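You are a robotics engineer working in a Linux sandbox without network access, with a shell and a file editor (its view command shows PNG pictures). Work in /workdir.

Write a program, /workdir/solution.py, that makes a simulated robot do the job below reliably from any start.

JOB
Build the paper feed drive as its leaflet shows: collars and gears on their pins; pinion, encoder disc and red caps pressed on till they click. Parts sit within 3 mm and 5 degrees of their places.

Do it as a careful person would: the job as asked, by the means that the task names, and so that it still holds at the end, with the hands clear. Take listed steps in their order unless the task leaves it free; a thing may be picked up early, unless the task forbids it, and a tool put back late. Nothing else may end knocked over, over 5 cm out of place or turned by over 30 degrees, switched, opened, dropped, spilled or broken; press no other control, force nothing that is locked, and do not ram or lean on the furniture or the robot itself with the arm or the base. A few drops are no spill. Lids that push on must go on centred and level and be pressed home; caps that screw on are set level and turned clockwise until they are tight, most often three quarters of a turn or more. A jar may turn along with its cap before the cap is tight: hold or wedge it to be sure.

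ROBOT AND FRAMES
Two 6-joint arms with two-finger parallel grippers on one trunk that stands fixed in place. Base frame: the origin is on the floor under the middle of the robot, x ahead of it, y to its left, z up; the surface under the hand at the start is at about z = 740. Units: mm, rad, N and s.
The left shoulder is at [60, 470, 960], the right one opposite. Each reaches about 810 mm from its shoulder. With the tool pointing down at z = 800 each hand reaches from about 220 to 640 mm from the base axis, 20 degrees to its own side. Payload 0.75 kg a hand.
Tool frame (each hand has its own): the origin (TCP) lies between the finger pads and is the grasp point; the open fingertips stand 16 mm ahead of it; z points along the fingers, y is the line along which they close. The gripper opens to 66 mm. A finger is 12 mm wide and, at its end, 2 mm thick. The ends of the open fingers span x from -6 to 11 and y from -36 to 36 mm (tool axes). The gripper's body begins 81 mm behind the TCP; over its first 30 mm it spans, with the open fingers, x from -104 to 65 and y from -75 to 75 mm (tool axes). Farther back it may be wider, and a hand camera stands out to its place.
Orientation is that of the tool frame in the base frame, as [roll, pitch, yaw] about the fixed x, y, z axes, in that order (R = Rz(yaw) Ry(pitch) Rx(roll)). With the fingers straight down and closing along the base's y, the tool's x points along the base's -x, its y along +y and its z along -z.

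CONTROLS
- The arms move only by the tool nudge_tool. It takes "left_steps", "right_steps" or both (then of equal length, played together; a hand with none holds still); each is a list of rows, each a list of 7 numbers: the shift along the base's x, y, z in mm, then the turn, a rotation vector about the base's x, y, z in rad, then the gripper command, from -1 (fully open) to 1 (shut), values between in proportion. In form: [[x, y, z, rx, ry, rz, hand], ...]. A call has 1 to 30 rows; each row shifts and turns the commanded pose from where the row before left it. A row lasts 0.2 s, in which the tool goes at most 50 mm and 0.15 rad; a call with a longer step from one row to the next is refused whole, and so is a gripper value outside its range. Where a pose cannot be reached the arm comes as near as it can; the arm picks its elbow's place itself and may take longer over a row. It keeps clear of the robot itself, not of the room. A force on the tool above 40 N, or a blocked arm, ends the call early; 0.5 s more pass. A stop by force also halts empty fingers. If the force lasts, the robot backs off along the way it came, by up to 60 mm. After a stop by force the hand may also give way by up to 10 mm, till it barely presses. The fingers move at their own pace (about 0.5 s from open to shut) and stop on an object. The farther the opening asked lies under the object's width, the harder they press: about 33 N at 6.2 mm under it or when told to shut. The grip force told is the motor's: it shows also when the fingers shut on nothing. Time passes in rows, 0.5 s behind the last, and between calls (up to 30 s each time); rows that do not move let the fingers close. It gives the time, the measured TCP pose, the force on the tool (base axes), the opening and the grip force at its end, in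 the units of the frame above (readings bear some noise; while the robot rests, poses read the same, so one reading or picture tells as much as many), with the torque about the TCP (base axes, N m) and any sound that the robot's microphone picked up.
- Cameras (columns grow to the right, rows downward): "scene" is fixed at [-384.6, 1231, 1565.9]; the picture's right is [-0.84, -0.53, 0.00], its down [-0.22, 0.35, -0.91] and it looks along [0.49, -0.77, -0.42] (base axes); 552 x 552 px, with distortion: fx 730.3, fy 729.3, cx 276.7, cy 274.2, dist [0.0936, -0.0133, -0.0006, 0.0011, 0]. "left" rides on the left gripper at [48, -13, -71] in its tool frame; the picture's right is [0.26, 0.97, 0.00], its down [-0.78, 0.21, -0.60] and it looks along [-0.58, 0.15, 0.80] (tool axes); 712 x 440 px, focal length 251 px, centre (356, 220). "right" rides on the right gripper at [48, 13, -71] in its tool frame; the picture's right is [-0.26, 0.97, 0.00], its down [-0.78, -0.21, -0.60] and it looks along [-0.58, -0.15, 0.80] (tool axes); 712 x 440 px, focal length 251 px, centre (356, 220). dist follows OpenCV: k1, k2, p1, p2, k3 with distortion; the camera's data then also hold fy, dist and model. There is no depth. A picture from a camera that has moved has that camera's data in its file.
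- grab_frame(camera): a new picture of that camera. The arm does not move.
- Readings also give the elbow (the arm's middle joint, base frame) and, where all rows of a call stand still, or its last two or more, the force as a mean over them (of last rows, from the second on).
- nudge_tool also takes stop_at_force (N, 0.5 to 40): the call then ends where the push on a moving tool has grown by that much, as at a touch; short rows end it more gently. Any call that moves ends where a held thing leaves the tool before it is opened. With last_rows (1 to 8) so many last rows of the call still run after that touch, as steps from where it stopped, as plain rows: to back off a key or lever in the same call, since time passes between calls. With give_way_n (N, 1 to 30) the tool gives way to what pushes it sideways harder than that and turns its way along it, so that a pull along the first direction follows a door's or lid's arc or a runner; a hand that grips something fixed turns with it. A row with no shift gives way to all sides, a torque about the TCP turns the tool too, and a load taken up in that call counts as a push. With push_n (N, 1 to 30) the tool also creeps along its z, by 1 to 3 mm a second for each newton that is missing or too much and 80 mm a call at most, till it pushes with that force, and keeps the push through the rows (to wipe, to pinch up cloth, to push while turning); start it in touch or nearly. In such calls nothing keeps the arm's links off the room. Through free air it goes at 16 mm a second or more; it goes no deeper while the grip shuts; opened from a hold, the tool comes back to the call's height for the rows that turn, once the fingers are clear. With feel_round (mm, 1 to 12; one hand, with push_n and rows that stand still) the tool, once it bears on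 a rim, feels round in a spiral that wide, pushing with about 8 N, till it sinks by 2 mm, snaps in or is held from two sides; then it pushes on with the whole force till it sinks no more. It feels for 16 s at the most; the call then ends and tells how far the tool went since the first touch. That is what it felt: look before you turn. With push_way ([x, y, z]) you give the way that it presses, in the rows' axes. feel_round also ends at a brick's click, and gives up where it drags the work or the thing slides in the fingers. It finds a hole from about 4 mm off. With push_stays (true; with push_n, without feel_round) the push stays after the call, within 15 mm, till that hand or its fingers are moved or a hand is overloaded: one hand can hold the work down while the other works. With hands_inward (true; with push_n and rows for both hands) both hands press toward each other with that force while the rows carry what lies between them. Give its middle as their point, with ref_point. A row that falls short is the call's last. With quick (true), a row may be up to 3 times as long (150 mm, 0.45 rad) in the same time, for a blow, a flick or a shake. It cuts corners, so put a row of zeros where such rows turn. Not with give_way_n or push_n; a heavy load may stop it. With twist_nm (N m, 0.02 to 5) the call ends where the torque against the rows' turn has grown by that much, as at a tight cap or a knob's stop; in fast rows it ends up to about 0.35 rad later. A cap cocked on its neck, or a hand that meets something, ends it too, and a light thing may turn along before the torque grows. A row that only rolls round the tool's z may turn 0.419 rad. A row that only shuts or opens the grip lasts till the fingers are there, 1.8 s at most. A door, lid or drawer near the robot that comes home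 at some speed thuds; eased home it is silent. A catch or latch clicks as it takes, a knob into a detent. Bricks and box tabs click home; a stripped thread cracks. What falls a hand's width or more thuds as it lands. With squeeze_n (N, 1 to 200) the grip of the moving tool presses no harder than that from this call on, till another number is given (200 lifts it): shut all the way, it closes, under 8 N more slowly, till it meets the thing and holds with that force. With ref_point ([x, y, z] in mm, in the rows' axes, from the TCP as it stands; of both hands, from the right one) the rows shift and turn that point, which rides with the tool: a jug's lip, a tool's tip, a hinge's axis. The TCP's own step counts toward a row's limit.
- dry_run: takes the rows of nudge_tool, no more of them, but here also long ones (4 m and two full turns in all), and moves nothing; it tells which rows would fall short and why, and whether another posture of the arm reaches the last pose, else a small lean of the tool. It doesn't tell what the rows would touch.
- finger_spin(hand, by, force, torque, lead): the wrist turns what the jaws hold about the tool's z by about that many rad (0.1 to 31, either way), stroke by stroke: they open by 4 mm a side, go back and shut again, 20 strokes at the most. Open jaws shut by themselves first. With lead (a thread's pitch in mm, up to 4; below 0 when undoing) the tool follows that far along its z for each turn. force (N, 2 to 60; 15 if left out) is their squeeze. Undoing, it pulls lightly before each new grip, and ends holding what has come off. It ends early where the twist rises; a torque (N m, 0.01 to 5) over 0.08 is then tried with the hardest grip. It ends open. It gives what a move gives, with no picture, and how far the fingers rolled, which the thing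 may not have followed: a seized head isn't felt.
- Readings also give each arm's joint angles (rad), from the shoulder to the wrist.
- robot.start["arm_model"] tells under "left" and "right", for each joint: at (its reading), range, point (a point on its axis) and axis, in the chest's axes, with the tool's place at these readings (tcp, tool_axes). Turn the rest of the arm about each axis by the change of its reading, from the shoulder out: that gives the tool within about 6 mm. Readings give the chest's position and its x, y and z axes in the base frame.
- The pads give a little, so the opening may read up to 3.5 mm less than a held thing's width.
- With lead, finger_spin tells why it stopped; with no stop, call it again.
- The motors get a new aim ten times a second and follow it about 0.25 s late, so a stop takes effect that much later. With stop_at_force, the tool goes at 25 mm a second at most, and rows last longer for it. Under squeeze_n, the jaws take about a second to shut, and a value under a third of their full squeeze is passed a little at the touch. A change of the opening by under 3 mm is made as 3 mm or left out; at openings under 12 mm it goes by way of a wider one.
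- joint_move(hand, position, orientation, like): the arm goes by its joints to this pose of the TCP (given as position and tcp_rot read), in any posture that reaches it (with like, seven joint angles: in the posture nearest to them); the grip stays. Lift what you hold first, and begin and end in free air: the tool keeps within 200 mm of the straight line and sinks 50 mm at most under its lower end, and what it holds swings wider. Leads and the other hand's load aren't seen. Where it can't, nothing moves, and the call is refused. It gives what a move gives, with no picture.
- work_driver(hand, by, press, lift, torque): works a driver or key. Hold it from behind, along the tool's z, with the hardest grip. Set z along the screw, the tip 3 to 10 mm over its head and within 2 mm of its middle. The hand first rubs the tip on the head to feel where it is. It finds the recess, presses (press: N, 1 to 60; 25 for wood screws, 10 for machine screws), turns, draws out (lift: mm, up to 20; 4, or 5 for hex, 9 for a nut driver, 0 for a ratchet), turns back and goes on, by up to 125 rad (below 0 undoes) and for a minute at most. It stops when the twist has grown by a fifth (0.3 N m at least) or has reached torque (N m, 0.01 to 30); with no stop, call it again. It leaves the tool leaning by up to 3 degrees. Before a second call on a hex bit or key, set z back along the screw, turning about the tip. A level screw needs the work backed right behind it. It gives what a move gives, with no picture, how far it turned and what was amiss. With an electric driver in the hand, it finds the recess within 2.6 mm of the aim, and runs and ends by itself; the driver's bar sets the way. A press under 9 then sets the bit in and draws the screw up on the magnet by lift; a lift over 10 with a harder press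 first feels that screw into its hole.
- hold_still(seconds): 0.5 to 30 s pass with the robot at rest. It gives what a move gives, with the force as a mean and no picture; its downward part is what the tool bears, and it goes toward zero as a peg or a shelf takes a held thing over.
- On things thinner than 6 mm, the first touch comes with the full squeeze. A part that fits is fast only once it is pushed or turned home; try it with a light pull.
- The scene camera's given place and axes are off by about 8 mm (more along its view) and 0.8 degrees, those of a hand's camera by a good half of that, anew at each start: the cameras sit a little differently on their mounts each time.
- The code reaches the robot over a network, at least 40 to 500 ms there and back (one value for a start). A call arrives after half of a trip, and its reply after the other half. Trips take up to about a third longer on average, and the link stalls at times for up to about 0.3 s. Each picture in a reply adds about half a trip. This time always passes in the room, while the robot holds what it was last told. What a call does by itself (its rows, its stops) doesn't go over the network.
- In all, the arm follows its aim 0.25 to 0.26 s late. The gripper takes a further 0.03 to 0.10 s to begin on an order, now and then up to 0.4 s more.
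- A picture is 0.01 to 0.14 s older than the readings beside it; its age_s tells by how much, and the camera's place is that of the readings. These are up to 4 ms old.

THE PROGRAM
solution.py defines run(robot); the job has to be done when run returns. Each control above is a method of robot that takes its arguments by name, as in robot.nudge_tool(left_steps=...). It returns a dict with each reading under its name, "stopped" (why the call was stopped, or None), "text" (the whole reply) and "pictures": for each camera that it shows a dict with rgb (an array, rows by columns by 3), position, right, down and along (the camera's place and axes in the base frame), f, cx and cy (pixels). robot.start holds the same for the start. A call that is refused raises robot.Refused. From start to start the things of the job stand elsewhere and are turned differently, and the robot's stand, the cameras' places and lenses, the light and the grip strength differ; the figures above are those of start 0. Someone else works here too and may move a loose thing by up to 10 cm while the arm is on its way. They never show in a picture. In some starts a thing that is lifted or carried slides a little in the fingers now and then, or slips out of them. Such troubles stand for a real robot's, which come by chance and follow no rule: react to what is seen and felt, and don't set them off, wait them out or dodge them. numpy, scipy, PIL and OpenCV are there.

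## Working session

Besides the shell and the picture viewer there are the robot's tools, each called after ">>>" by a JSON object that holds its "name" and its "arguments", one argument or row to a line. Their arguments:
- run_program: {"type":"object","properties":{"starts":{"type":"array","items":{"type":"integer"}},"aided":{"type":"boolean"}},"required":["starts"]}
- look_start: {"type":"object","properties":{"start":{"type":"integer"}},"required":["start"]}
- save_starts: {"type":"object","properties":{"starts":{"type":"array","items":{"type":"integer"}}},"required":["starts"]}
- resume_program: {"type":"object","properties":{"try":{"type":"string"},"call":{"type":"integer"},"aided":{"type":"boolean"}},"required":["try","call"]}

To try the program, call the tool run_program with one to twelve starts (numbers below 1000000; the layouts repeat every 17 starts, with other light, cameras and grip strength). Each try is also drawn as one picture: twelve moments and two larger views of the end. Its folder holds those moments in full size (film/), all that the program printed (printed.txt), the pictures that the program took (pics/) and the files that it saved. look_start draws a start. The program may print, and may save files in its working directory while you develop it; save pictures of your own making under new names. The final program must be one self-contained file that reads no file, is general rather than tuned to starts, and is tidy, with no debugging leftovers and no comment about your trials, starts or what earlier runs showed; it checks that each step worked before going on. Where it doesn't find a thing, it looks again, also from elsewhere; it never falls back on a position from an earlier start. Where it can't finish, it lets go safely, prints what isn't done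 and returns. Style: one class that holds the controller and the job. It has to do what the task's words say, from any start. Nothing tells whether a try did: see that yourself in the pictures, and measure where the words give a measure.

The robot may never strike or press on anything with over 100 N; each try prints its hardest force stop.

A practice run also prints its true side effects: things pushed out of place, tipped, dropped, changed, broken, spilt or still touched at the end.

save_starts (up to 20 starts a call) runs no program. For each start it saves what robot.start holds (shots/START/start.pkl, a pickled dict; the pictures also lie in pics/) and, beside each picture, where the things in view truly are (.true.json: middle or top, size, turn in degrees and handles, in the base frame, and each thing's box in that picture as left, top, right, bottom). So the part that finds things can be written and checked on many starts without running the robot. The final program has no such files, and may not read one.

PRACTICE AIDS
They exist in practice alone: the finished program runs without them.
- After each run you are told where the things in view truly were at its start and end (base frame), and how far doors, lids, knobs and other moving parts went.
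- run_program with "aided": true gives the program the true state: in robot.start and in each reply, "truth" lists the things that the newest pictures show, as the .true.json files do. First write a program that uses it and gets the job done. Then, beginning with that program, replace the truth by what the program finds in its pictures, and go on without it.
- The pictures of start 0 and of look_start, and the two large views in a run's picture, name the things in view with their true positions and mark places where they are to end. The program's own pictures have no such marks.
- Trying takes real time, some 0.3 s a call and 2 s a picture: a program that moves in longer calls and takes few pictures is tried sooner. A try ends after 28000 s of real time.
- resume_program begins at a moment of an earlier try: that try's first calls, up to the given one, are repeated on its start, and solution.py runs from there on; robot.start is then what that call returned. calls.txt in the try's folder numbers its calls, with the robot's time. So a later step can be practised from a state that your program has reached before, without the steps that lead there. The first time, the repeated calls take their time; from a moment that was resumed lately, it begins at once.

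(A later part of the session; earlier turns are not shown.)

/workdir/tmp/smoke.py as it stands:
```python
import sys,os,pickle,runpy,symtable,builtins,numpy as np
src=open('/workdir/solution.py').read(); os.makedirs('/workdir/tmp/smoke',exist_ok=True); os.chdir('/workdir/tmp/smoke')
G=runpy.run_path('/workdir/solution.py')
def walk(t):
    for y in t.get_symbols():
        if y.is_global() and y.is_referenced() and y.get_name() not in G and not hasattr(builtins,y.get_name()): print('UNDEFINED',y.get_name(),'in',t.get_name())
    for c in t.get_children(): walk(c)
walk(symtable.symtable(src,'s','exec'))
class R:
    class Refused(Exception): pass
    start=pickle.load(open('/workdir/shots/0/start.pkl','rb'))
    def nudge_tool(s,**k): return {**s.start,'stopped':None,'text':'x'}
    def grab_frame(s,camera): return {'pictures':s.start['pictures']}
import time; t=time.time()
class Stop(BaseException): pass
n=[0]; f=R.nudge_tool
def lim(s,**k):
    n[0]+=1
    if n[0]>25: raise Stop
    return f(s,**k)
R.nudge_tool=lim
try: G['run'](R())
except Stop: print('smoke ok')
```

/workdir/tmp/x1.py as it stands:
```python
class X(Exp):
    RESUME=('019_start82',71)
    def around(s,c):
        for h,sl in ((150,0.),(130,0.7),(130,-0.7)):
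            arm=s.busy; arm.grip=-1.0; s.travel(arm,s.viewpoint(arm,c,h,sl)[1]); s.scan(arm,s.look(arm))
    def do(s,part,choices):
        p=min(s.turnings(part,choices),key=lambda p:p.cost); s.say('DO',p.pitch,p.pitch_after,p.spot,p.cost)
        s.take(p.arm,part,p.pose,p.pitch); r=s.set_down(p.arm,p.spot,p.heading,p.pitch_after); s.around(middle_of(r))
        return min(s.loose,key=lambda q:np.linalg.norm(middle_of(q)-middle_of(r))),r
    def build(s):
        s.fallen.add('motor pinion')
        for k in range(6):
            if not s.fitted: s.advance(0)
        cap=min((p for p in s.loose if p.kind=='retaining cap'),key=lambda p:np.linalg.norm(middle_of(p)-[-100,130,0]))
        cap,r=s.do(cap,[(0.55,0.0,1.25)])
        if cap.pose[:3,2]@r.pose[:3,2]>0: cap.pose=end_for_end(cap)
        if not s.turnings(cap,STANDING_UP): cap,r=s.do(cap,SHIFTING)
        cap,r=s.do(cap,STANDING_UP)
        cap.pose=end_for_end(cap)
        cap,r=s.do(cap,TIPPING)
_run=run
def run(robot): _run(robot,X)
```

```bash
cd /workdir && sed -n 1,420p main.py
```

```text
from parts import *
from collections import Counter
from itertools import product
from scipy.ndimage import maximum_filter1d
from scipy.spatial import cKDTree

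WIDE_OPEN = 66
LEANS = (0.47, 0.33, 0.56, 0.18, 0.63)
QUARTER = np.pi / 2
# Ways to handle a fallen part: the lean of the fingers, its pitch when taken and its pitch when let go.
STANDING_UP = [(0.6, -QUARTER, -0.2), (0.5, -QUARTER, -0.28), (0.38, -QUARTER, -0.36),
               (-0.8, QUARTER, 0.22), (-0.65, QUARTER, 0.34)]
SHIFTING = [(lean, pitch, pitch) for lean in (0.45, 0.15, -0.15, -0.45) for pitch in (-QUARTER, QUARTER)]
MOVING = [(lean, 0.0, 0.0) for lean in (*LEANS, 0.0, -0.3)]
TIPPING = [(0.55, np.pi, -1.9), (0.4, np.pi, -2.0)]
STATIONS = [(-70, 40), (-110, 190), (10, 200), (-110, 320), (30, 330)]


def raised(pose, height):
    return frame(None, UP * height) @ pose


def grip_width(kind):
    return 2 * KINDS[kind].tiers[-1][0] - 1.2


def hold_of(kind, lean, pitch=0.0):
    """The pose in the tool frame of a part that is taken with this lean; it stands, lies or is upside down."""
    axes = tool_axes(0.0, lean).T
    tips = np.array([5.0 - 2.0 * np.clip(lean / 0.4, -1, 1), 0, 13])
    if abs(np.sin(pitch)) > 0.5:
        foot = [-7.3 * np.sign(pitch), 0, KINDS[kind].tiers[0][0] - 3.8]
    else:
        foot = [0, 0, height_of(kind) * (abs(pitch) > 1) - KINDS[kind].grip]
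    return frame(axes @ about(1, pitch), tips + axes @ foot)


def footing(kind, hold, pitch):
    """The pose in the tool frame of the ground under a held part when that is pitched by this much."""
    axes, points = hold[:3, :3] @ about(1, -pitch), points_of(Record(kind=kind, pose=hold))
    middle, tips = carry(hold, UP * height_of(kind) / 2), np.array(FINGER_HULLS[0])[:2]
    lowest = min((points @ axes[:, 2]).min(), (tips @ axes[:, 2]).min() - 0.3)
    return frame(axes, middle + axes[:, 2] * (lowest - middle @ axes[:, 2]))


def posed(kind, middle, heading, pitch):
    axes = about(2, heading) @ about(1, pitch)
    return frame(axes, middle - axes[:, 2] * height_of(kind) / 2)


def end_for_end(part):
    return part.pose @ frame(about(1, np.pi), UP * height_of(part.kind))


def release_height(kind, seat):
    """How far over its seat the fingers may let a part go."""
    return UP * 6 * (seat[2] < 15 and kind not in PRESS_FITS)


def heading_of(tool):
    return np.arctan2(tool[0, 1], -tool[1, 1])


def ground_of(part):
    return np.array([*middle_of(part)[:2], points_of(part)[:, 2].min()])


def points_of(part):
    return carry(part.pose, np.vstack(skins(part.kind)))


class Job:
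    def __init__(self, robot):
        self.robot, self.fitted, self.loose, self.last_seen = robot, [], [], None
        self.arms = [self.start_arm(hand) for hand in SIDE]
        self.busy, self.clicked, self.sought, self.fallen = self.arms[0], False, Counter(), set()

    # ------------------------------------------------------------ moving

    def start_arm(self, hand):
        """What is known of an arm: its readings, the command it follows, and the errors of both."""
        arm = Record(hand=hand, grip=-1.0, load=None, away=False, white=np.zeros(3))
        self.note(arm, self.robot.start)
        q = inverse(hand, arm.read)
        arm.aim = forward(hand, q + 0.9 * sag_and_slack(hand, q)[0])[0]
        arm.give = np.ones(7)
        arm.give_doubt = np.diag(np.array([1.5, 1.5, 2, .004, .004, .005, .15, .3, .12, .2, .3, .3, .3]) ** 2)
        mount = camera_mount(hand)
        arm.mount = inv(align(make_view(self.robot.start["pictures"][hand]), lambda eye: finger_outline(arm.opening),
                              inv(mount), mount[:3, 3], [4, 4, 4, .005, .005, .005], search=45).pose)
        arm.state, arm.doubt, arm.looked = np.zeros(10), None, q
        return arm

    def note(self, arm, reply):
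        axes = Rotation.from_euler("xyz", reply[arm.hand + "_tcp_rot"]).as_matrix()
        arm.read, arm.opening = frame(axes, reply[arm.hand + "_position"]), reply[arm.hand + "_grip_width"]
        arm.wrench = np.r_[reply[arm.hand + "_force"], 1000 * np.array(reply[arm.hand + "_moment"])]

    def board(self, arm):
        """The board's pose in the base frame. The state holds six joint offsets, then its place and yaw."""
        return frame(about(2, arm.state[9]), arm.state[6:9])

    def pose_at(self, arm, q):
        return inv(self.board(arm)) @ forward(arm.hand, q + arm.state[:6])[0]

    def tool(self, arm):
        """Where the tool truly is, in the board frame."""
        return self.pose_at(arm, inverse(arm.hand, arm.read))

    def joints(self, arm, pose):
        return inverse(arm.hand, self.board(arm) @ pose) - arm.state[:6]

    def send(self, arm, aims):
        """Commands one pose for each row; tells whether the robot stopped short."""
        self.busy = arm
        for first in range(0, len(aims), 30):
            rows = []
            for aim in aims[first:first + 30]:
                rows.append([*map(float, step_of(aim @ inv(arm.aim), arm.aim[:3, 3])), arm.grip])
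                arm.aim = aim
            reply = self.robot.nudge_tool(**{arm.hand + "_steps": rows})
            self.note(arm, reply)
            self.clicked |= "snap" in reply["text"] or "click" in reply["text"]
            if reply["stopped"]:
                arm.aim = arm.read
                arm.give_doubt[:6, :6] += np.diag(np.array([8, 8, 12, .02, .02, .02]) ** 2)
            if arm.load is not None and arm.opening < grip_width(arm.load.kind) - 4:
                kind, arm.load, self.last_seen = arm.load.kind, None, self.tool(arm)[:3, 3]
                raise RuntimeError(f"the {kind} slipped out of the fingers")
            if reply["stopped"]:
                return True
        return False

    def timed(self, arm, corners, pace):
        """Poses along a path through joint space, one for each row, slow at both ends."""
        fine = np.vstack([np.linspace(a, b, 2 + int(np.abs(b - a).max() / 0.1)) for a, b in zip(corners, corners[1:])])
        poses = [forward(arm.hand, q)[0] for q in fine]
        steps = np.array([step_of(b @ inv(a), a[:3, 3]) for a, b in zip(poses, poses[1:])])
        length = np.r_[0, np.cumsum(np.maximum(np.linalg.norm(steps[:, :3], axis=1),
                                               290 * np.linalg.norm(steps[:, 3:], axis=1)) + 1e-6)]
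        strides = []
        while sum(strides) < length[-1]:
            count = len(strides) + 1
            strides = [min(pace, 15.0 * (i + 1), 3.5 * (count - i) ** 1.5) for i in range(count)]
        marks = np.cumsum(strides) * length[-1] / sum(strides)
        return [forward(arm.hand, [np.interp(mark, length, column) for column in fine.T])[0] for mark in marks]

    def aim_for(self, arm, q, way=0.0):
        """The joint command that holds the arm at q, having come there moving the given way."""
        sag, slack = sag_and_slack(arm.hand, q)
        return q + arm.give[0] * sag + way * arm.give[1:] * slack

    def drive(self, arm, legs, pace=38.0, free=True):
        """Moves through legs of joint angles, slowing between them; a free move also refines the arm's model."""
        q, last, aims = inverse(arm.hand, arm.read), inverse(arm.hand, arm.aim), []
        for leg in legs:
            corners = []
            for goal in leg:
                change, way = goal - q, np.clip((goal - q) / CREEP, -1, 1)
                corners += [self.aim_for(arm, q, way), self.aim_for(arm, goal, way)]
                q = goal
            aims += self.timed(arm, [last, corners[0]], 38.0)[:-1] if np.abs(corners[0] - last).max() > 0.045 else []
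            aims += [forward(arm.hand, corners[0])[0]] + self.timed(arm, corners, pace)
            last = corners[-1]
        arm.away = False
        stopped = self.send(arm, aims + [aims[-1], forward(arm.hand, self.aim_for(arm, q))[0]])
        if free and stopped:
            raise RuntimeError(f"the {arm.hand} arm was stopped on its way")
        if free:
            self.learn(arm, q, change, way, len(aims))

    def learn(self, arm, goal, change, way, rows):
        """Corrects the assumed command, sag and friction by how far a move fell short (a Kalman update)."""
        (pose, slope), (sag, slack) = forward(arm.hand, goal), sag_and_slack(arm.hand, goal)
        miss = slope @ (goal - inverse(arm.hand, arm.read))
        effect = np.c_[-np.eye(6, 3), -np.vstack([np.zeros((3, 3)), pose[:3, :3]]), slope @ sag, slope * way * slack]
        stuck = slope * (0.0007 + 1.5 * slack * np.exp(-np.abs(change) / 0.003))
        arm.give_doubt[:6, :6] += np.diag(JITTER ** 2) * 0.015 * rows
        spread = effect @ arm.give_doubt @ effect.T + np.diag(JITTER ** 2) + stuck @ stuck.T
        surprise = max(1.0, miss @ np.linalg.solve(spread, miss) / 25)
        gain = arm.give_doubt @ effect.T @ np.linalg.inv(spread * surprise)
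        step = gain @ miss
        arm.give_doubt -= gain @ effect @ arm.give_doubt
        if surprise > 3:
            unexplained = np.linalg.solve(effect[:, :6], miss)
            arm.give_doubt[:6, :6] += np.outer(unexplained, unexplained)
        arm.give = np.clip(arm.give + step[6:], 0.4, 1.8)
        arm.aim = frame(arm.aim[:3, :3] @ turn(step[3:6]), arm.aim[:3, 3] + step[:3])

    def move(self, arm, pose, pace=38.0, free=True):
        """Moves the tool straight to a nearby pose in the board frame."""
        start = self.tool(arm)
        step = step_of(pose @ inv(start), start[:3, 3])
        shares = np.linspace(0, 1, 2 + int(np.linalg.norm(step[:3]) / 25))[1:]
        leg = [self.joints(arm, shifted(share * step, start[:3, 3]) @ start) for share in shares]
        self.drive(arm, [leg], pace, free)

    def travel(self, arm, pose):
        """Goes up as far as is needed to pass over everything, across, and straight down to the pose."""
        start, obstacles = self.tool(arm), self.obstacles()
        a, b = self.joints(arm, start), self.joints(arm, pose)
        count = 2 + int(max(np.linalg.norm((pose - start)[:3, 3]) / 25, np.abs(b - a).max() / 0.2))
        stations = [self.pose_at(arm, q) for q in np.linspace(a, b, count)]
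        opening, heights = max(arm.opening, 33 * (1 - arm.grip)), []
        for station, height in zip(stations, np.linspace(start[2, 3], pose[2, 3], count)):
            while height < 260 and self.clearance(arm, raised(station, height - station[2, 3]), opening, obstacles,
                                                  arm.load, floor=20) < 14:
                height += 4
            heights.append(height)
        level = np.minimum(np.maximum.accumulate(heights), np.maximum.accumulate(heights[::-1])[::-1])
        level = np.minimum(maximum_filter1d(level, 3), max(heights))
        across = [self.joints(arm, raised(station, z - station[2, 3])) for station, z in zip(stations, level)]
        legs = [across[1:]]
        if level[0] > start[2, 3] + 3:
            legs.insert(0, [self.joints(arm, raised(start, (level[0] - start[2, 3]) / 2)), across[0]])
        if level[-1] > pose[2, 3] + 0.5:
            legs.append([self.joints(arm, raised(pose, (level[-1] - pose[2, 3]) / 2)), b])
        self.drive(arm, legs)

    def settle(self, arm, pose, tolerance):
        """Moves to a nearby pose, again and again until the tool lies closely above or on it."""
        for _ in range(4):
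            self.move(arm, pose, pace=12)
            if np.linalg.norm((self.tool(arm) - pose)[:3, 3] * [1, 1, 0.5]) < tolerance:
                break

    def push(self, arm, force):
        """Bears straight down with a force, by moving each joint's aim as far as its torque is lacking."""
        slope = forward(arm.hand, inverse(arm.hand, arm.read))[1]
        friction = 4.0 * np.r_[UP, np.cross(-HAND_LENGTH * arm.read[:3, 2], UP)]
        lacking = np.r_[force * UP, 0, 0, 0] + friction - arm.wrench
        aim = inverse(arm.hand, arm.aim)
        aims = self.timed(arm, [aim, aim - lacking @ slope / STIFFNESS], 8)
        return self.send(arm, aims + aims[-1:] * 2)

    def ease(self, arm):
        """Takes the force off and leaves the tool where it is."""
        eased = self.aim_for(arm, inverse(arm.hand, arm.read))
        self.send(arm, self.timed(arm, [inverse(arm.hand, arm.aim), eased], 15))

    def set_grip(self, arm, opening):
        arm.grip = float(np.clip(1 - opening / 33, -1, 1))
        self.send(arm, [arm.aim])

    # ------------------------------------------------------------ room to move

    def obstacles(self, but=None):
        return np.vstack([furniture()] + [points_of(part) for part in self.fitted + self.loose if part is not but])

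    def clearance(self, arm, pose, opening, obstacles, load=None, floor=None):
        """How far the hand and its load stay from the obstacles, from the robot's stand and from a floor."""
        solids = hand_solids(round(opening)) + ([] if load is None else [load.solid])
        near = carry(inv(pose), obstacles[np.linalg.norm(obstacles - carry(pose, [-20, 0, -60]), axis=1) < 150])
        gaps = [(near @ solid.equations[:, :3].T + solid.equations[:, 3]).max(axis=1).min(initial=50) for solid in solids]
        corners = carry(pose, np.vstack([solid.points for solid in solids]))
        body = carry(pose, np.vstack([solid.points for solid in solids[2:4]]))
        gaps += [(body[:, 2] - PLATE_TOP * on_plate(body, 15)).min() - 4, 50 if floor is None else corners[:, 2].min() - floor]
        body = carry(self.board(arm), body)
        gaps += [np.maximum(body[:, 0] - STAND_FRONT, body[:, 2] - STAND_TOP).min() - 12,
                 np.linalg.norm(body[:, :2] - shoulder(arm.hand)[:2], axis=1).min() - 125]
        return min(gaps)

    def bearing(self, arm, point):
        """The heading from the shoulder to a point, in the board frame."""
        x, y, _ = point - carry(inv(self.board(arm)), shoulder(arm.hand))
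        return np.arctan2(y, x)

    # ------------------------------------------------------------ looking

    def viewpoint(self, arm, target, height, slant=0.0):
        """An easy pose from which the hand camera has the target well above the fingers in its picture."""
        choices = []
        for lean, aside, sideways in product((0.2, 0.35, 0.5, 0.65), (0.25, 0.5, 0.8, 1.2), {slant, -slant}):
            pose = frame(tool_axes(self.bearing(arm, target) + aside * SIDE[arm.hand], lean))
            ray = (pose @ arm.mount)[:3, :3] @ [sideways, -0.4, 1]
            pose[:3, 3] = target + ray * height / ray[2] - carry(pose, arm.mount[:3, 3])
            gap = self.clearance(arm, pose, WIDE_OPEN, furniture(), floor=15)
            choices.append((strain(self.joints(arm, pose)) + max(0, 25 - gap) / 10 + 0.1 * aside - 0.3 * lean, pose))
        return min(choices, key=lambda choice: choice[0])

    def picture(self, arm):
        view = make_view(self.robot.grab_frame(camera=arm.hand)["pictures"][arm.hand])
        mask_fingers(view, arm.mount, arm.opening)
        return view

    def locate(self, arm, view, start=None):
        """Fits the board to the picture and corrects the arm's joint offsets by it (a Kalman update)."""
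        tool, axes, q = self.tool(arm), self.board(arm)[:3, :3], inverse(arm.hand, arm.read)
        slope = forward(arm.hand, q)[1]
        slope = np.c_[np.vstack([axes.T @ slope[:3], axes.T @ slope[3:]]), np.vstack([-axes.T, np.zeros((3, 3))]),
                      -np.r_[np.cross(UP, tool[:3, 3]), UP]]
        gone, arm.looked = min(np.linalg.norm(q - arm.looked), 1.5), q
        arm.doubt[:6, :6] += np.diag((np.array([1, 2, 2, 3, 3, 3]) * (0.0003 + 0.0012 * gone)) ** 2)
        doubt = slope @ arm.doubt @ slope.T + np.diag(np.array([.3, .3, .3, .002, .002, .002]) ** 2)
        expected = inv(tool @ arm.mount)
        blockers = [c for part in self.loose for c in cylinders_of(part.kind, ground_of(part), -2)]
        if arm.load is not None:
            blockers += cylinders_of(arm.load.kind, carry(tool, arm.load.pose[:3, 3]), -2)
        view.fit = fit = align(view, lambda eye: board_outline(eye, self.fitted, blockers), expected, tool[:3, 3], doubt,
                               search=0 if start is not None else int(np.clip(8 * np.trace(doubt) ** 0.5, 8, 36)),
                               start=start, noise=2.0)
        view.step = np.zeros(6)
        view.good = fit.support > 0.3 and fit.count > 12
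        if view.good:
            view.step = -step_of(inv(expected) @ fit.pose, tool[:3, 3])
            gain = arm.doubt @ slope.T @ np.linalg.inv(doubt)
            arm.state = arm.state + gain @ view.step
            arm.doubt = arm.doubt - gain @ (doubt - np.linalg.inv(fit.information + np.linalg.inv(doubt))) @ gain.T
        view.pose = inv(self.tool(arm) @ arm.mount)
        return view

    def look(self, arm):
        view = self.locate(arm, self.picture(arm))
        mat = mat_tone(view)
        if mat is not None:
            arm.white = mat - [0, 0.36, 0]
        sort_colours(view, arm.white)
        return view

    def find_board(self, arm):
        """Looks down at the table from one place after another until mat and plate are recognised."""
        side = SIDE[arm.hand]
        for x, y, heading in ((370, 120, -0.55), (330, 220, -0.45), (420, 60, -0.6), (400, 330, -0.1), (330, 60, -0.7)):
            self.drive(arm, [[inverse(arm.hand, frame(tool_axes(heading * side, 0.62), [x, y * side, 965]))]])
            view = self.picture(arm)
            camera = arm.read @ arm.mount
            rough = find_mat(view, camera)
            if rough is None:
                continue
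            fit = align(view, lambda eye: board_outline(eye, []), inv(camera) @ rough, np.zeros(3),
                        [8, 8, 12, .05, .05, .03], search=24)
            if fit.support < 0.5 or fit.count < 250:
                continue
            arm.state = np.r_[np.zeros(6), rough[:3, 3], np.arctan2(rough[1, 0], rough[0, 0])]
            arm.doubt = np.diag(np.array([.015, .025, .025, .035, .035, .035, 30, 30, 5, .06]) ** 2)
            if self.locate(arm, view, fit.pose).good:
                self.locate(arm, view, fit.pose)
                return view
        raise RuntimeError("the plate was not found")

    def park(self, arm):
        """Takes a hand to its own side, high over the table."""
        if not arm.away:
            side = SIDE[arm.hand]
            home = frame(tool_axes(0.25 * side, 0.35), [370, 400 * side, 950])
            if arm.doubt is None:
                aside = frame(arm.read[:3, :3], [340, 400 * side, max(arm.read[2, 3], 990)])
                self.drive(arm, [[inverse(arm.hand, aside), inverse(arm.hand, home)]])
            else:
                self.travel(arm, inv(self.board(arm)) @ home)
            arm.away = True

    def call_on(self, arm):
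        """Gives one arm the table to itself."""
        for other in self.arms:
            if other is not arm:
                self.park(other)
        if arm.doubt is None:
            self.find_board(arm)
            self.scan(arm, self.look(arm))

    # ------------------------------------------------------------ finding the parts

    def scan(self, arm, view):
        """Brings the list of loose parts up to date with a picture."""
        things = self.loose + self.fitted
        if arm.load is not None:
            things = things + [Record(kind=arm.load.kind, pose=self.tool(arm) @ arm.load.pose)]
        masks = [silhouette(view, thing, 2.0) for thing in things]
        layers, explained, kept = np.sum(masks, axis=0), view.free == 0, []
        for part, mask in zip(self.loose, masks):
            seen = match(view, part, layers > mask) if mask.any() else None
            if seen and seen.seen > 0.6 and seen.fill < 0.3:
                self.last_seen = middle_of(part)
            else:
                kept.append(part)
                explained |= mask & part.sure
        for mask in masks[len(self.loose):]:
            explained |= mask
        for part in new_parts(view, explained):
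            for other in self.loose:
                if (other.kind == part.kind and np.linalg.norm(middle_of(other) - middle_of(part)) < 25
                        and other.pose[:3, 2] @ part.pose[:3, 2] < -0.7):
                    part.pose = end_for_end(part)
            kept = [other for other in kept if np.linalg.norm(middle_of(other) - middle_of(part)) > 12] + [part]
        self.loose = kept

    def missing(self):
        needed = Counter(kind for kind, _, _ in LEAFLET[len(self.fitted):])
        return needed - Counter(part.kind for part in self.loose if part.sure)

    def look_at(self, target, height, slant=0.0):
        """Looks at a place with the hand that has it easiest; one that is at work already is preferred."""
        choices = [(*self.viewpoint(arm, target, height, slant), arm) for arm in self.arms if arm.doubt is not None]
        _, pose, arm = min(choices, key=lambda choice: choice[0] + 0.7 * choice[2].away)
        self.call_on(arm)
        arm.grip = -1.0
        self.travel(arm, pose)
        view = self.look(arm)
        self.scan(arm, view)
        return view

    def look_closer(self):
        """Takes a close look from the side at each part that could be taken for another."""
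        for slant in (0.6, 0.85):
            for part in [part for part in self.loose if not part.sure]:
                if self.missing() and any(part is other for other in self.loose):
                    self.look_at(middle_of(part), 150, slant)

    def survey(self, height, slant=0.0):
        """Looks over the mat and round it, first where a part was last seen, until none is missing."""
        spots = [np.array([x, y * side, 0.0]) for side in (-1, 1) for x, y in STATIONS[::side]]
        if self.last_seen is not None:
            near = self.last_seen * [1, 1, 0]
            spots = [near] + sorted(spots, key=lambda spot: np.linalg.norm(spot - near))
        for spot in spots:
            if not self.missing():
                break
            if spot[1] > 0 and self.arms[0].doubt is None:
                self.call_on(self.arms[0])
```

```bash
cd /workdir && sed -n 420,800p main.py; cat exp.py mk.py
```

```text
                self.call_on(self.arms[0])
            self.look_at(spot, height, slant)
            if not self.missing() - Counter(part.kind for part in self.loose if not part.sure):
                self.look_closer()
        self.look_closer()

    # ------------------------------------------------------------ planning

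    def best_pose(self, arm, ground, place, opening, obstacles, headings=None):
        """The easiest tool pose that has a level frame, given in the tool's, at a place; a cost over 1 is too high."""
        near = obstacles[np.linalg.norm(obstacles - place, axis=1) < 190]
        side, backward = SIDE[arm.hand], ground[2, 0] < -0.05
        outward, best = self.bearing(arm, place) + np.pi * backward, (99.0, None)
        if headings is None:
            asides, liking = sorted(np.arange(-2.4, 2.5, 0.13), key=lambda aside: abs(aside - 0.4)), 1.0
        else:
            asides, liking = (side * (np.array(headings) - outward) + np.pi) % (2 * np.pi) - np.pi, 0.2
        for aside in asides:
            pose = frame(about(2, outward + aside * side), place) @ inv(ground)
            cost = liking * (0.1 * abs(aside - 0.4) + 0.35 * (aside < 0 and not backward))
            if cost < best[0]:
                cost += 0.7 * max(strain(self.joints(arm, raised(pose, z))) for z in (0, 50))
            if cost < best[0]:
                cost += 0.03 * max(0.0, 5.5 - self.clearance(arm, pose, opening, near)) ** 2
            if cost < best[0]:
                best = cost, pose
        return best

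    def ways(self, kind, place, opening, obstacles, among=None):
        """For each arm and lean that can hold a part upright at a place: the cost and the tool's pose."""
        found = {}
        for index, lean in product(range(len(self.arms)), LEANS) if among is None else among:
            cost, pose = self.best_pose(self.arms[index], hold_of(kind, lean), place, opening, obstacles)
            if cost < 1:
                found[index, lean] = Record(cost=cost + 0.4 * abs(lean - LEANS[0]), pose=pose)
        return found

    def ways_to_take(self, part, among=None):
        return self.ways(part.kind, part.pose[:3, 3], grip_width(part.kind) + 10, self.obstacles(part), among)

    def free_spots(self, part):
        """Places on the mat with room for a part, the roomiest first."""
        spots = ground_grid(MAT[0] + 20, MAT[1] - 20, MAT[2] + 20, MAT[3] - 20, 8).reshape(-1, 3)
        spots = spots[~on_plate(spots)]
        room = cKDTree(self.obstacles(part)[:, :2]).query(spots[:, :2])[0]
        for other in self.loose:
            room[np.linalg.norm(spots - middle_of(other) * [1, 1, 0], axis=1) < 25] *= other is part
        chosen = []
        for index in np.argsort(-room):
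            if room[index] > KINDS[part.kind].tiers[0][0] + 7 and all(np.linalg.norm(spots[index] - spot) > 35 for spot in chosen):
                chosen.append(spots[index])
        return chosen

    def relays(self, part, at_pin, seat):
        """Plans that set a standing part down where an arm can take it to its pin."""
        kind, taking, obstacles, plans = part.kind, self.ways_to_take(part), self.obstacles(part), []
        for spot in sorted(self.free_spots(part), key=lambda spot: abs(spot[1] - seat[1]))[:12] if taking else []:
            onward = self.ways(kind, spot, grip_width(kind) + 14, obstacles, at_pin)
            for key, way in self.ways(kind, spot, grip_width(kind) + 14, obstacles, taking).items() if onward else []:
                cost = way.cost + taking[key].cost + min(onward[k].cost + at_pin[k].cost for k in onward)
                plans.append(Record(cost=cost, arm=self.arms[key[0]], part=part, pose=taking[key].pose,
                                    pitch=0.0, spot=spot, heading=heading_of(way.pose), pitch_after=0.0))
        return plans

    def turnings(self, part, choices, higher=0.0):
        """Plans that take a part in one of these ways and let it go on a free spot well within the arm's reach."""
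        kind, axis, obstacles, plans = part.kind, part.pose[:3, 2], self.obstacles(part), []
        spots = self.free_spots(part)[:14]
        for arm, (lean, pitch, pitch_after) in product(self.arms, choices):
            hold, width = hold_of(kind, lean, pitch), grip_width(kind)
            headings = [np.arctan2(axis[1], axis[0]) + np.pi * (pitch < 0)] if abs(axis[2]) < 0.5 else None
            cost, pose = self.best_pose(arm, footing(kind, hold, pitch), ground_of(part) + UP * higher, width + 10,
                                        obstacles, headings)
            for spot in spots if cost < 1 else []:
                foot_outward = self.bearing(arm, spot) + np.pi * (np.sin(pitch_after) > 0) + np.linspace(-0.8, 0.8, 7)
                putting, put = self.best_pose(arm, footing(kind, hold, pitch_after), spot, width + 14, obstacles,
                                              foot_outward if pitch == pitch_after != 0 else None)
                reach = np.linalg.norm((carry(self.board(arm), spot) - shoulder(arm.hand))[:2])
                if putting < 1:
                    plans.append(Record(cost=cost + putting + abs(reach - 470) / 400 + 0.15 * arm.away, arm=arm, part=part,
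                                        pose=pose, pitch=pitch, spot=spot, heading=heading_of(put), pitch_after=pitch_after))
        return plans

    def options(self, kind, seat):
        """Lists of plans for a part of this kind, from the most direct to the most roundabout."""
        at_pin = self.ways(kind, seat + release_height(kind, seat), grip_width(kind) + 7, self.obstacles())
        parts = [part for part in self.loose if part.kind == kind and part.sure]
        standing = [part for part in parts if upright(part)]
        yield [Record(cost=way.cost + at_pin[key].cost + 0.15 * self.arms[key[0]].away, arm=self.arms[key[0]],
                      part=part, pose=way.pose, pitch=0.0, spot=None)
               for part in standing for key, way in self.ways_to_take(part, at_pin).items()]
        for part in standing:
            yield self.relays(part, at_pin, seat)
        for part, higher in product(standing, (2.0, 4.0)):
            yield self.turnings(part, MOVING, higher)
        for part in parts:
            if abs(part.pose[2, 2]) < 0.5:
                yield self.turnings(part, STANDING_UP)
                yield self.turnings(part, SHIFTING)
            elif not upright(part):
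                yield self.turnings(part, TIPPING)
        for part in parts:
            for other in sorted(self.loose, key=lambda other: np.linalg.norm(middle_of(other) - middle_of(part)))[1:4]:
                if other.sure and upright(other) and np.linalg.norm(middle_of(other) - middle_of(part)) < 70:
                    yield self.turnings(other, MOVING)

    def plan(self, kind, seat):
        """Which part to take, with which arm and pose, and where to set it down unless it goes to its pin."""
        for plans in self.options(kind, seat):
            if plans:
                return min(plans, key=lambda plan: plan.cost)
        for part in self.loose:
            part.sure &= part.kind != kind
        raise RuntimeError(f"no way was found to take the {kind} to its pin")

    # ------------------------------------------------------------ handling

    def take(self, arm, part, pose, pitch):
        """Closes in on a part, looking twice on the way, and grips it."""
        kind, width = part.kind, grip_width(part.kind)
        roomy = self.clearance(arm, pose, width + 15, self.obstacles(part)) > 3.5
        self.call_on(arm)
        arm.grip = 1 - (width + (15 if roomy else 10)) / 33
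        self.travel(arm, raised(pose, 42))
        for height in (16, 2.5):
            view = self.look(arm)
            self.scan(arm, view)
            seen = fit_part(view, kind, part.pose)
            if seen.fit.support < 0.36 or not any(part is other for other in self.loose):
                self.doubt_part(part, f"the {kind} is no longer where it was")
            pose, part.pose = seen.pose @ inv(part.pose) @ pose, seen.pose
            if self.clearance(arm, pose, arm.opening, self.obstacles(part)) < 0 or strain(self.joints(arm, pose)) > 1.6:
                raise RuntimeError(f"there is no room to take the {kind} this way")
            self.settle(arm, raised(pose, height), 1.2 + 0.15 * height)
        self.move(arm, pose, pace=8, free=False)
        self.set_grip(arm, 0)
        tool = self.tool(arm)
        load = Record(kind=kind, pose=inv(tool) @ posed(kind, middle_of(part), heading_of(tool), pitch))
        if abs(arm.opening - width) > 3 or self.fit_load(arm, load, self.look(arm), [2, 2, .5, .003, .003]) < 0.36:
            self.doubt_part(part, f"the fingers did not close on the {kind}")
        arm.load, self.loose = load, [other for other in self.loose if other is not part]

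    def doubt_part(self, part, why):
        part.sure, self.last_seen = False, middle_of(part)
        raise RuntimeError(why)

    def fit_load(self, arm, load, view, doubt=(1, 1, .5, .01, .01)):
        """Measures how a part sits between the fingers, allowing that it may have slid; gives the fit's support."""
        fit = fit_held(view, load, arm.mount, arm.opening, doubt)
        slid = fit_held(view, load, arm.mount, arm.opening, (3, 1, 4, .02, .15))
        if slid.support > fit.support + 0.08:
            fit = slid
        if fit.support > 0.36:
            load.pose = arm.mount @ fit.pose
        load.solid = ConvexHull(points_of(load))
        return fit.support

    def load_at(self, arm):
        return carry(self.tool(arm), arm.load.pose[:3, 3])

    def holding(self, arm, place, like):
        """The tool pose, headed like another one, that has the held part upright at a place."""
        return frame(about(2, heading_of(like)), place) @ inv(arm.load.pose)

    def let_go(self, arm, room):
        """Opens the fingers by some room and lifts them off."""
        width, arm.load = arm.opening if arm.load is None else grip_width(arm.load.kind), None
        self.set_grip(arm, width + room)
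        self.move(arm, raised(self.tool(arm), 12), pace=8, free=False)

    def set_down(self, arm, spot, heading, pitch):
        """Puts the held part on a free spot of the mat, pitched by so much; it then tips to its nearest rest."""
        kind, ground = arm.load.kind, frame(about(2, heading), spot)
        self.travel(arm, raised(ground @ inv(footing(kind, arm.load.pose, pitch)), 30))
        view = self.look(arm)
        self.fit_load(arm, arm.load, view)
        self.scan(arm, view)
        pose = ground @ inv(footing(kind, arm.load.pose, pitch))
        if self.clearance(arm, pose, arm.opening + 10, self.obstacles(), arm.load) < 1:
            raise RuntimeError(f"there is no room to set the {kind} down")
        self.settle(arm, raised(pose, 5), 2.5)
        self.move(arm, raised(pose, -2), pace=4, free=False)
        rest = QUARTER * round(pitch / QUARTER)
        middle = carry(self.tool(arm) @ arm.load.pose, UP * height_of(kind) / 2)
        middle[2] = KINDS[kind].tiers[0][0] if abs(rest) == QUARTER else height_of(kind) / 2
        part = Record(kind=kind, pose=posed(kind, middle, heading, rest), sure=pitch == 0)
        self.loose.append(part)
        self.last_seen = middle
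        self.let_go(arm, 10)
        self.move(arm, raised(self.tool(arm), 45))
        self.scan(arm, self.look(arm))
        return part

    def sink(self, arm, goal, like):
        """Lowers the held part along its pin by short ways, with a light straight push where it sticks."""
        pushes, stride = [2.5, 4.0], 8.0
        while self.load_at(arm)[2] > goal[2] + 2.5:
            level = self.load_at(arm)[2]
            target = max(goal[2], level - stride)
            self.move(arm, self.holding(arm, [*goal[:2], target], like), pace=6, free=False)
            place, stride = self.load_at(arm), 16.0
            if place[2] > (level + target) / 2 and place[2] > goal[2] + 2.5:
                if not pushes or np.linalg.norm((place - goal)[:2]) > 3:
                    break
                self.push(arm, pushes.pop(0))
                stride = 8.0

    def thread(self, arm, pin, seat):
        """Lowers the held part lightly onto a pin, from slightly different places until it slides down."""
        kind, top = arm.load.kind, np.array([*PINS[pin][:2], PLATE_TOP + PINS[pin][2] + 1.5])
        obstacles, opening, outward = self.obstacles(), grip_width(kind) + 7, about(2, self.bearing(arm, top))
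        lowest = seat + release_height(kind, seat)
        _, like = self.best_pose(arm, arm.load.pose, lowest, opening, obstacles)
        self.travel(arm, self.holding(arm, top + UP * 12, like))
        for shift in ((-0.8, 0), (-1.3, 0), (-0.8, 0.9), (-0.8, -0.9), (-2.2, 0), (0.3, 0), (-1.5, 1.6), (-1.5, -1.6)):
            self.fit_load(arm, arm.load, self.look(arm))
            pose = self.holding(arm, lowest, like)
            if self.clearance(arm, pose, arm.opening, obstacles) < 0 or strain(self.joints(arm, pose)) > 1.6:
                raise RuntimeError(f"the {kind} has shifted too far in the fingers")
            aim = self.holding(arm, top + outward[:, :2] @ shift, like)
            self.settle(arm, raised(aim, 3), 0.9)
            self.move(arm, raised(aim, -6), pace=4, free=False)
            if 1.5 < top[2] - self.load_at(arm)[2] < 4.5:
                self.push(arm, 2.5)
            if top[2] - self.load_at(arm)[2] > 4.0:
                goal = seat + UP * (kind not in PRESS_FITS)
                while goal[2] < lowest[2] + 9 and self.clearance(arm, self.holding(arm, goal, like), opening, obstacles) < 1.5:
                    goal = goal + 2 * UP
                self.sink(arm, goal, like)
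                place = self.load_at(arm)
                if place[2] < max(top[2] - 9, seat[2] + 5) and np.linalg.norm((place - top)[:2]) < 3.5:
                    return like
            self.move(arm, raised(aim, 6), pace=12, free=False)
        raise RuntimeError(f"the {kind} would not go onto its pin")

    def press(self, arm, forces):
        """Pushes down, harder and harder, until something clicks or the tool slides off."""
        start = arm.read
        for force in forces:
            if self.clicked or np.linalg.norm((arm.read - start)[:2, 3]) > 4 or self.push(arm, force):
                break
        self.ease(arm)

    def press_on_top(self, arm, part, height, like, forces):
        """Presses a part down its pin with the fingertips, on both sides of the pin if that stands out."""
        top = part.pose[:3, 3] + UP * (height + height_of(part.kind))
        pose = frame(like[:3, :3], top - like[:3, :3] @ FINGER_HULLS[0][1])
        arm.grip = 1 - 14 / 33
        self.travel(arm, raised(pose, 16))
        self.look(arm)
        self.settle(arm, raised(pose, 3.5), 0.9)
        self.set_grip(arm, 2 * PIN_RADIUS + 1.5 if KINDS[part.kind].bored else 0)
        self.move(arm, raised(pose, -2), pace=4, free=False)
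        self.press(arm, forces)
        self.let_go(arm, 7)

    def inspect(self, arm, part, pin, like):
        """How high over its seat a part sits, or None if it is not on its pin; a second look is from elsewhere."""
        self.travel(arm, frame(like[:3, :3], part.pose[:3, 3] + UP * 75 - 65 * about(2, heading_of(like))[:, 0]))
        view = self.look(arm)
        height = height_on_pin(view, part, pin, self.fitted[:-1])
        if height is None or height > 3.5:
            self.travel(arm, self.viewpoint(arm, middle_of(part), 140, 0.6)[1])
            view = self.look(arm)
            height = height_on_pin(view, part, pin, self.fitted[:-1])
        self.scan(arm, view)
        return height

    def mount(self, arm, pin, seat):
        """Puts the held part on its pin, presses it if it is to click, and checks that it sits there."""
        kind, self.clicked = arm.load.kind, False
        part = Record(kind=kind, pose=frame(None, seat))
        try:
            like = self.thread(arm, pin, seat)
            if kind in PRESS_FITS:
                self.press(arm, (7, 12, 16, 19, 22))
        except RuntimeError as trouble:
            if arm.load is not None or np.linalg.norm((self.tool(arm)[:3, 3] - seat)[:2]) > 15:
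                raise
            print(trouble)
        like = self.tool(arm)
        self.let_go(arm, 7)
        self.fitted.append(part)
        try:
            height = self.drive_home(arm, part, pin, like)
        except RuntimeError as trouble:
            print(trouble)
            height = None
        if height is None or height > 3.5:
            self.fitted.pop()
            self.last_seen = seat
            raise RuntimeError(f"the {kind} does not sit on its pin")
        if kind in PRESS_FITS and not self.clicked:
            print(f"the {kind} is down on its pin but has not clicked")
            if kind in self.fallen:
                self.loose.append(Record(kind=kind, pose=end_for_end(self.fitted.pop()), sure=True))

    def drive_home(self, arm, part, pin, like):
        """Inspects a part on its pin, pressing on its top while it is not home; gives its height over the seat."""
        clicks, height = part.kind in PRESS_FITS, self.inspect(arm, part, pin, like)
        for _ in range(1 if part.kind in self.fallen else 3):
            if height is None or height < 3.5 and (self.clicked or not clicks):
                break
            self.press_on_top(arm, part, max(height, 0), like, (8, 16, 21, 25, 28, 31) if clicks else (3, 6))
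            height = self.inspect(arm, part, pin, like)
        return height

    def recover(self, arm):
        """Brings a hand into the free, empty, after something went wrong."""
        if arm.doubt is None:
            return
        if arm.load is None and arm.grip > 0.9:
            self.set_grip(arm, arm.opening + 10)
        tool = self.tool(arm)
        if tool[2, 3] < 75:
            self.move(arm, raised(tool, 80 - tool[2, 3]), pace=12, free=False)
        self.move(arm, raised(self.tool(arm), 10), pace=12)
        if arm.load is not None:
            kind, choices = arm.load.kind, []
            for spot, pitch in product(self.free_spots(arm.load)[:14], (0.0, -0.25, 0.25, -QUARTER, QUARTER)):
                cost, pose = self.best_pose(arm, footing(kind, arm.load.pose, pitch), spot, arm.opening + 14, self.obstacles())
                choices.append((cost + np.linalg.norm(spot) / 600 + 0.5 * abs(pitch), spot, heading_of(pose), pitch))
            self.set_down(arm, *min(choices, key=lambda choice: choice[0])[1:]).sure = False

    # ------------------------------------------------------------ the job

    def advance(self, failures):
        """Makes one move toward the leaflet's next step."""
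        kind, pin, level = LEAFLET[len(self.fitted)]
        seat = np.array([*PINS[pin][:2], PLATE_TOP + level])
        if self.arms[1].doubt is None:
            self.call_on(self.arms[1])
        if kind in self.missing() or self.missing() - self.sought:
            self.survey(210 - 30 * (failures % 3), 0.3 * (failures % 2))
        self.sought = self.missing()
        if self.arms[0].doubt is None:
            self.call_on(self.arms[0])
        plan = self.plan(kind, seat)
        if not upright(plan.part):
            self.fallen.add(plan.part.kind)
        self.take(plan.arm, plan.part, plan.pose, plan.pitch)
        if plan.spot is None:
            self.mount(plan.arm, pin, seat)
        else:
            self.set_down(plan.arm, plan.spot, plan.heading, plan.pitch_after)

    def build(self):
        for arm in self.arms:
            self.park(arm)
        moves, failures, troubled = 0, 0, False
        while len(self.fitted) < len(LEAFLET) and moves < 20 and failures < 10:
            done = len(self.fitted)
            try:
                if troubled:
                    self.recover(self.busy)
                troubled = False
                self.advance(failures)
            except (RuntimeError, self.robot.Refused) as trouble:
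                print(trouble)
                troubled = True
            moves, failures = (0, 0) if len(self.fitted) > done else (moves + 1, failures + troubled)
        self.finish(troubled)

    def finish(self, troubled):
        """Leaves the hands empty and clear, and tells what is not done."""
        try:
            if troubled:
                self.recover(self.busy)
            for arm in sorted(self.arms, key=lambda arm: arm is not self.busy):
                self.park(arm)
        except (RuntimeError, self.robot.Refused) as trouble:
            print(trouble)
        for kind, pin, _ in LEAFLET[len(self.fitted):]:
            print(f"not done: the {kind} on the {pin} pin")
import sys,os; sys.path.insert(0,'/workdir')
from main import *
import main
import pickle,time,traceback
np.set_printoptions(precision=2,suppress=True,linewidth=170)
USUAL=('position','tcp_rot','force','moment','grip_width','grip_force','joint angles','elbow','mean force')
class Spy:
    def __init__(s,robot,job): s.r=robot; s.job=job; s.start=robot.start; s.Refused=robot.Refused; s.calls=0
    def nudge_tool(s,**k):
        s.calls+=1; r=s.r.nudge_tool(**k)
        t=[l for l in r['text'].split('\n') if l and not l.startswith(('chest','truth','time','head pan','stops so','left joints allow','right joints allow')+tuple(h+'_'+u for h in SIDE for u in USUAL))]
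        if t: s.job.say('   | EVENT',t)
        return r
    def grab_frame(s,**k):
        s.calls+=1; return s.r.grab_frame(**k)
class Exp(Job):
    n=0; time=0; RESUME=None
    def say(s,*a): s.f.write(" ".join(map(str,a))+"\n"); s.f.flush()
    def __init__(s,robot):
        s.f=open('out.txt','w'); main.print=lambda *a:(s.say('TROUBLE',*a),print(f't={s.time:.0f}',*a)); super().__init__(Spy(robot,s))
        if s.RESUME: s.restore(*s.RESUME)
    def start_arm(s,hand): return Record() if s.RESUME else super().start_arm(hand)
    def picture(s,arm):
        r=s.robot.grab_frame(camera=arm.hand); v=make_view(r['pictures'][arm.hand]); mask_fingers(v,arm.mount,arm.opening); v.truth=r.get('truth'); s.n+=1; v.n=s.n; return v
    def locate(s,arm,v,start=None):
        super().locate(arm,v,start); s.say(f'   look#{v.n}',arm.hand[0],v.fit.count,round(v.fit.support,2),v.step[:3],np.degrees(v.step[3:]))
        d=dict(n=v.n,png=cv2.imencode('.png',v.rgb.astype(np.uint8))[1],f=v.f,centre=v.centre,pose=v.pose,truth=v.truth,hand=arm.hand,board=s.board(arm),mount=arm.mount,opening=arm.opening,q=inverse(arm.hand,arm.read),fitpose=v.fit.pose,
             white=arm.white,load=arm.load and (arm.load.kind,arm.load.pose),fitted=[(p.kind,p.pose) for p in s.fitted],loose=[(p.kind,p.pose,p.sure) for p in s.loose])
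        with open('views.pk','ab') as f: pickle.dump(d,f)
        return v
    def learn(s,arm,goal,change,way,rows):
        m=forward(arm.hand,goal)[1]@(goal-inverse(arm.hand,arm.read)); super().learn(arm,goal,change,way,rows); s.say('      miss' if np.linalg.norm(m[:3])<6 else '      BIGMISS',arm.hand[0],rows,m[:3],m[3:]*1000)
    def note(s,arm,r):
        super().note(arm,r); arm.force=np.array(r[arm.hand+'_force']); s.time=r['time']
    def move(s,arm,pose,pace=38.,free=True):
        super().move(arm,pose,pace,free)
        if not free: s.say('      moved',(s.tool(arm)-pose)[:3,3],'F',arm.force,'load',s.load_at(arm) if arm.load else '')
    def push(s,arm,force):
        pose=s.tool(arm); r=super().push(arm,force); s.say('      pushed',force,(s.tool(arm)-pose)[:3,3],'F',arm.force,round(arm.opening,1),'load',s.load_at(arm) if arm.load else '',s.clicked); return r
    def scan(s,arm,v):
        old=list(s.loose); super().scan(arm,v)
        for p in old:
            if p.sure and not any(p is q for q in s.loose): s.say('    GONE',p.kind,middle_of(p))
        for p in s.loose:
            if not any(p is q for q in old): s.say('    new',p.kind,middle_of(p),'up' if upright(p) else f'LYING {p.pose[:3,2]}',p.sure,round(p.score,2),round(p.rival,2))
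    def advance(s,failures):
        with open('state.pk','ab') as f: pickle.dump((s.robot.calls,s.time,{k:v for k,v in vars(s).items() if k in ('arms','fitted','last_seen','sought','n','fallen')},[Record(kind=p.kind,pose=p.pose,sure=p.sure) for p in s.loose]),f)
        s.say('ADVANCE call',s.robot.calls); super().advance(failures)
    def plan(s,kind,seat):
        p=super().plan(kind,seat)
        s.say(f'PLAN t={s.time:.0f}',kind,seat,p.arm.hand,round(p.cost,2),middle_of(p.part),'lean',round(np.arccos(-p.pose[2,2]),2),s.joints(p.arm,p.pose),p.spot,round(p.pitch,2),getattr(p,'pitch_after','')); return p
    def fit_load(s,arm,L,v,doubt=(1,1,.5,.01,.01)):
        old=L.pose; h=UP*(KINDS[L.kind].grip+4)
        t=fit_held(v,L,arm.mount,arm.opening,doubt); g=fit_held(v,L,arm.mount,arm.opening,(3,1,4,.02,.15)); e=step_of(inv(old)@arm.mount@g.pose,h); d=step_of(inv(old)@arm.mount@t.pose,h)
        f=super().fit_load(arm,L,v,doubt)
        s.say('    SLID' if g.support>t.support+0.08 else '    held',round(arm.opening,1),round(t.support,2),d[:3],np.degrees(d[3:5]),' free',round(g.support,2),e[:3],np.degrees(e[3:5]),'at',carry(L.pose,UP*KINDS[L.kind].grip)); return f
    def inspect(s,arm,part,pin,like):
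        r=super().inspect(arm,part,pin,like); s.say('    SEATED',part.kind,r and round(r,1),s.clicked); return r
    def thread(s,arm,pin,seat):
        s.say('  thread',pin); r=super().thread(arm,pin,seat); s.say('  threaded',s.joints(arm,r)); return r
    def press_on_top(s,*a):
        s.say('  TOPPRESS'); super().press_on_top(*a)
    def restore(s,folder,call):
        with open(f'/workdir/runs/{folder}/state.pk','rb') as f:
            while True:
                c,t,d,loose=pickle.load(f)
                if c==call: break
        vars(s).update(d); s.loose=loose; s.robot.calls=call; s.busy=min(s.arms,key=lambda a:a.away)
        for a in s.arms: s.note(a,s.robot.start) if a.hand+'_force' in s.robot.start else None
def run(robot,Kind=None):
    s=(Kind or Exp)(robot)
    try: s.build()
    except Exception: s.say(traceback.format_exc()); print('CRASH',sys.exc_info()[1])
    s.say('END',s.time,len(s.fitted)); print('END',s.time,len(s.fitted))
"""mk.py dev|final [extra.py]: concatenates the modules into solution.py"""
import sys,re
HEAD='''"""Builds the paper feed drive: finds plate and parts with the hand cameras and fits them in the leaflet's order."""
from collections import Counter
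from functools import lru_cache
from itertools import product
from types import SimpleNamespace as Record

import cv2
import numpy as np
from scipy.ndimage import maximum_filter1d
from scipy.spatial import ConvexHull, cKDTree
from scipy.spatial.transform import Rotation
'''
def body(f): return re.sub(r'^(from \S+ import .*|import (cv2|numpy).*)\n','',open(f).read(),flags=re.M).strip('\n')
s=HEAD+'\n'+'\n\n\n'.join(body(f) for f in ('core.py','parts.py','main.py'))+'\n'
if sys.argv[1]=='dev':
    e=open('exp.py').read().replace("import sys,os; sys.path.insert(0,'/workdir')\nfrom main import *\nimport main\n","import sys,builtins\n").replace("main.print=lambda *a:(s.say('TROUBLE',*a),print(","globals()['print']=lambda *a:(s.say('TROUBLE',*a),builtins.print(").replace("; print(","; builtins.print(")
    s+='\n\n'+e
    for f in sys.argv[2:]: s+='\n'+open(f).read()
else: s+='\n\ndef run(robot):\n    Job(robot).build()\n'
open('solution.py','w').write(s)
```

```bash
cd /workdir && python3 mk.py dev tmp/x1.py && python3 tmp/smoke.py 2>&1 | tail -8; ls runs | tail -12
```

```text
UNDEFINED lean in top
UNDEFINED pitch in top
CRASH the motor pinion is no longer where it was
END 0.0 0
017_start0
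017_start1
017_start2
017_start7
018_start53
018_start56
018_start58
018_start62
018_start64
018_start65
019_start82
020_start82
```

>>> {"name": "resume_program", "arguments": {
  "try": "019_start82",
  "call": 71,
  "aided": true
}}

```text
start 82: the program ran to its end; ended at 312 s after 91 calls; force stops 0; side effects: gt base is still touched; picture: runs/021_start82/film.png
truly, at the start (base frame, mm): white gear middle [609.0, -200.0, 755.0], turned 91.0 degrees; black gear middle [603.0, -113.0, 755.0], turned 76.0 degrees; short collar middle [476.0, 255.0, 750.0], turned 149.0 degrees; cream gear middle [525.0, 310.0, 755.0], turned 96.0 degrees; tall collar middle [551.0, 256.0, 755.0], turned -108.0 degrees; orange gear middle [538.0, -157.0, 755.0], turned -170.0 degrees; grey gear middle [612.0, 335.0, 755.0], turned -90.0 degrees; short collar middle [478.0, 104.0, 750.0], turned 49.0 degrees; green gear middle [442.0, -172.0, 755.0], turned -48.0 degrees; tall collar middle [429.0, 132.0, 755.0], turned 174.0 degrees; motor pinion middle [646.0, 397.0, 747.0], turned -40.0 degrees; encoder disc middle [431.0, 255.0, 753.0], turned -40.0 degrees; retaining cap middle [475.0, 209.0, 752.0], turned 19.0 degrees; retaining cap middle [430.0, 15.0, 752.0], turned -9.0 degrees; retaining cap middle [444.0, 336.0, 752.0], turned 78.0 degrees; retaining cap middle [434.0, -33.0, 752.0], turned -37.0 degrees
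truly, at the end (base frame, mm): white gear middle [609.0, -200.0, 755.0], turned 92.0 degrees; black gear middle [603.0, -113.0, 755.0], turned 76.0 degrees; short collar middle [476.0, 255.0, 750.0], turned 149.0 degrees; cream gear middle [525.0, 310.0, 755.0], turned 96.0 degrees; tall collar middle [551.0, 256.0, 755.0], turned -108.0 degrees; orange gear middle [538.0, -157.0, 755.0], turned -170.0 degrees; grey gear middle [612.0, 335.0, 755.0], turned -90.0 degrees; short collar middle [478.0, 104.0, 750.0], turned 49.0 degrees; green gear middle [442.0, -172.0, 755.0], turned -48.0 degrees; tall collar middle [429.0, 132.0, 755.0], turned 174.0 degrees; motor pinion middle [574.0, 70.0, 766.0], turned -87.0 degrees; encoder disc middle [431.0, 255.0, 753.0], turned -40.0 degrees; retaining cap middle [475.0, 209.0, 752.0], turned 19.0 degrees; retaining cap middle [430.0, 15.0, 752.0], turned -9.0 degrees; retaining cap middle [444.0, 336.0, 752.0], turned 78.0 degrees; retaining cap middle [434.0, -33.0, 752.0], turned -37.0 degrees
t=209 the motor pinion is down on its pin but has not clicked
CRASH the motor pinion slipped out of the fingers
END 311.6 0
```

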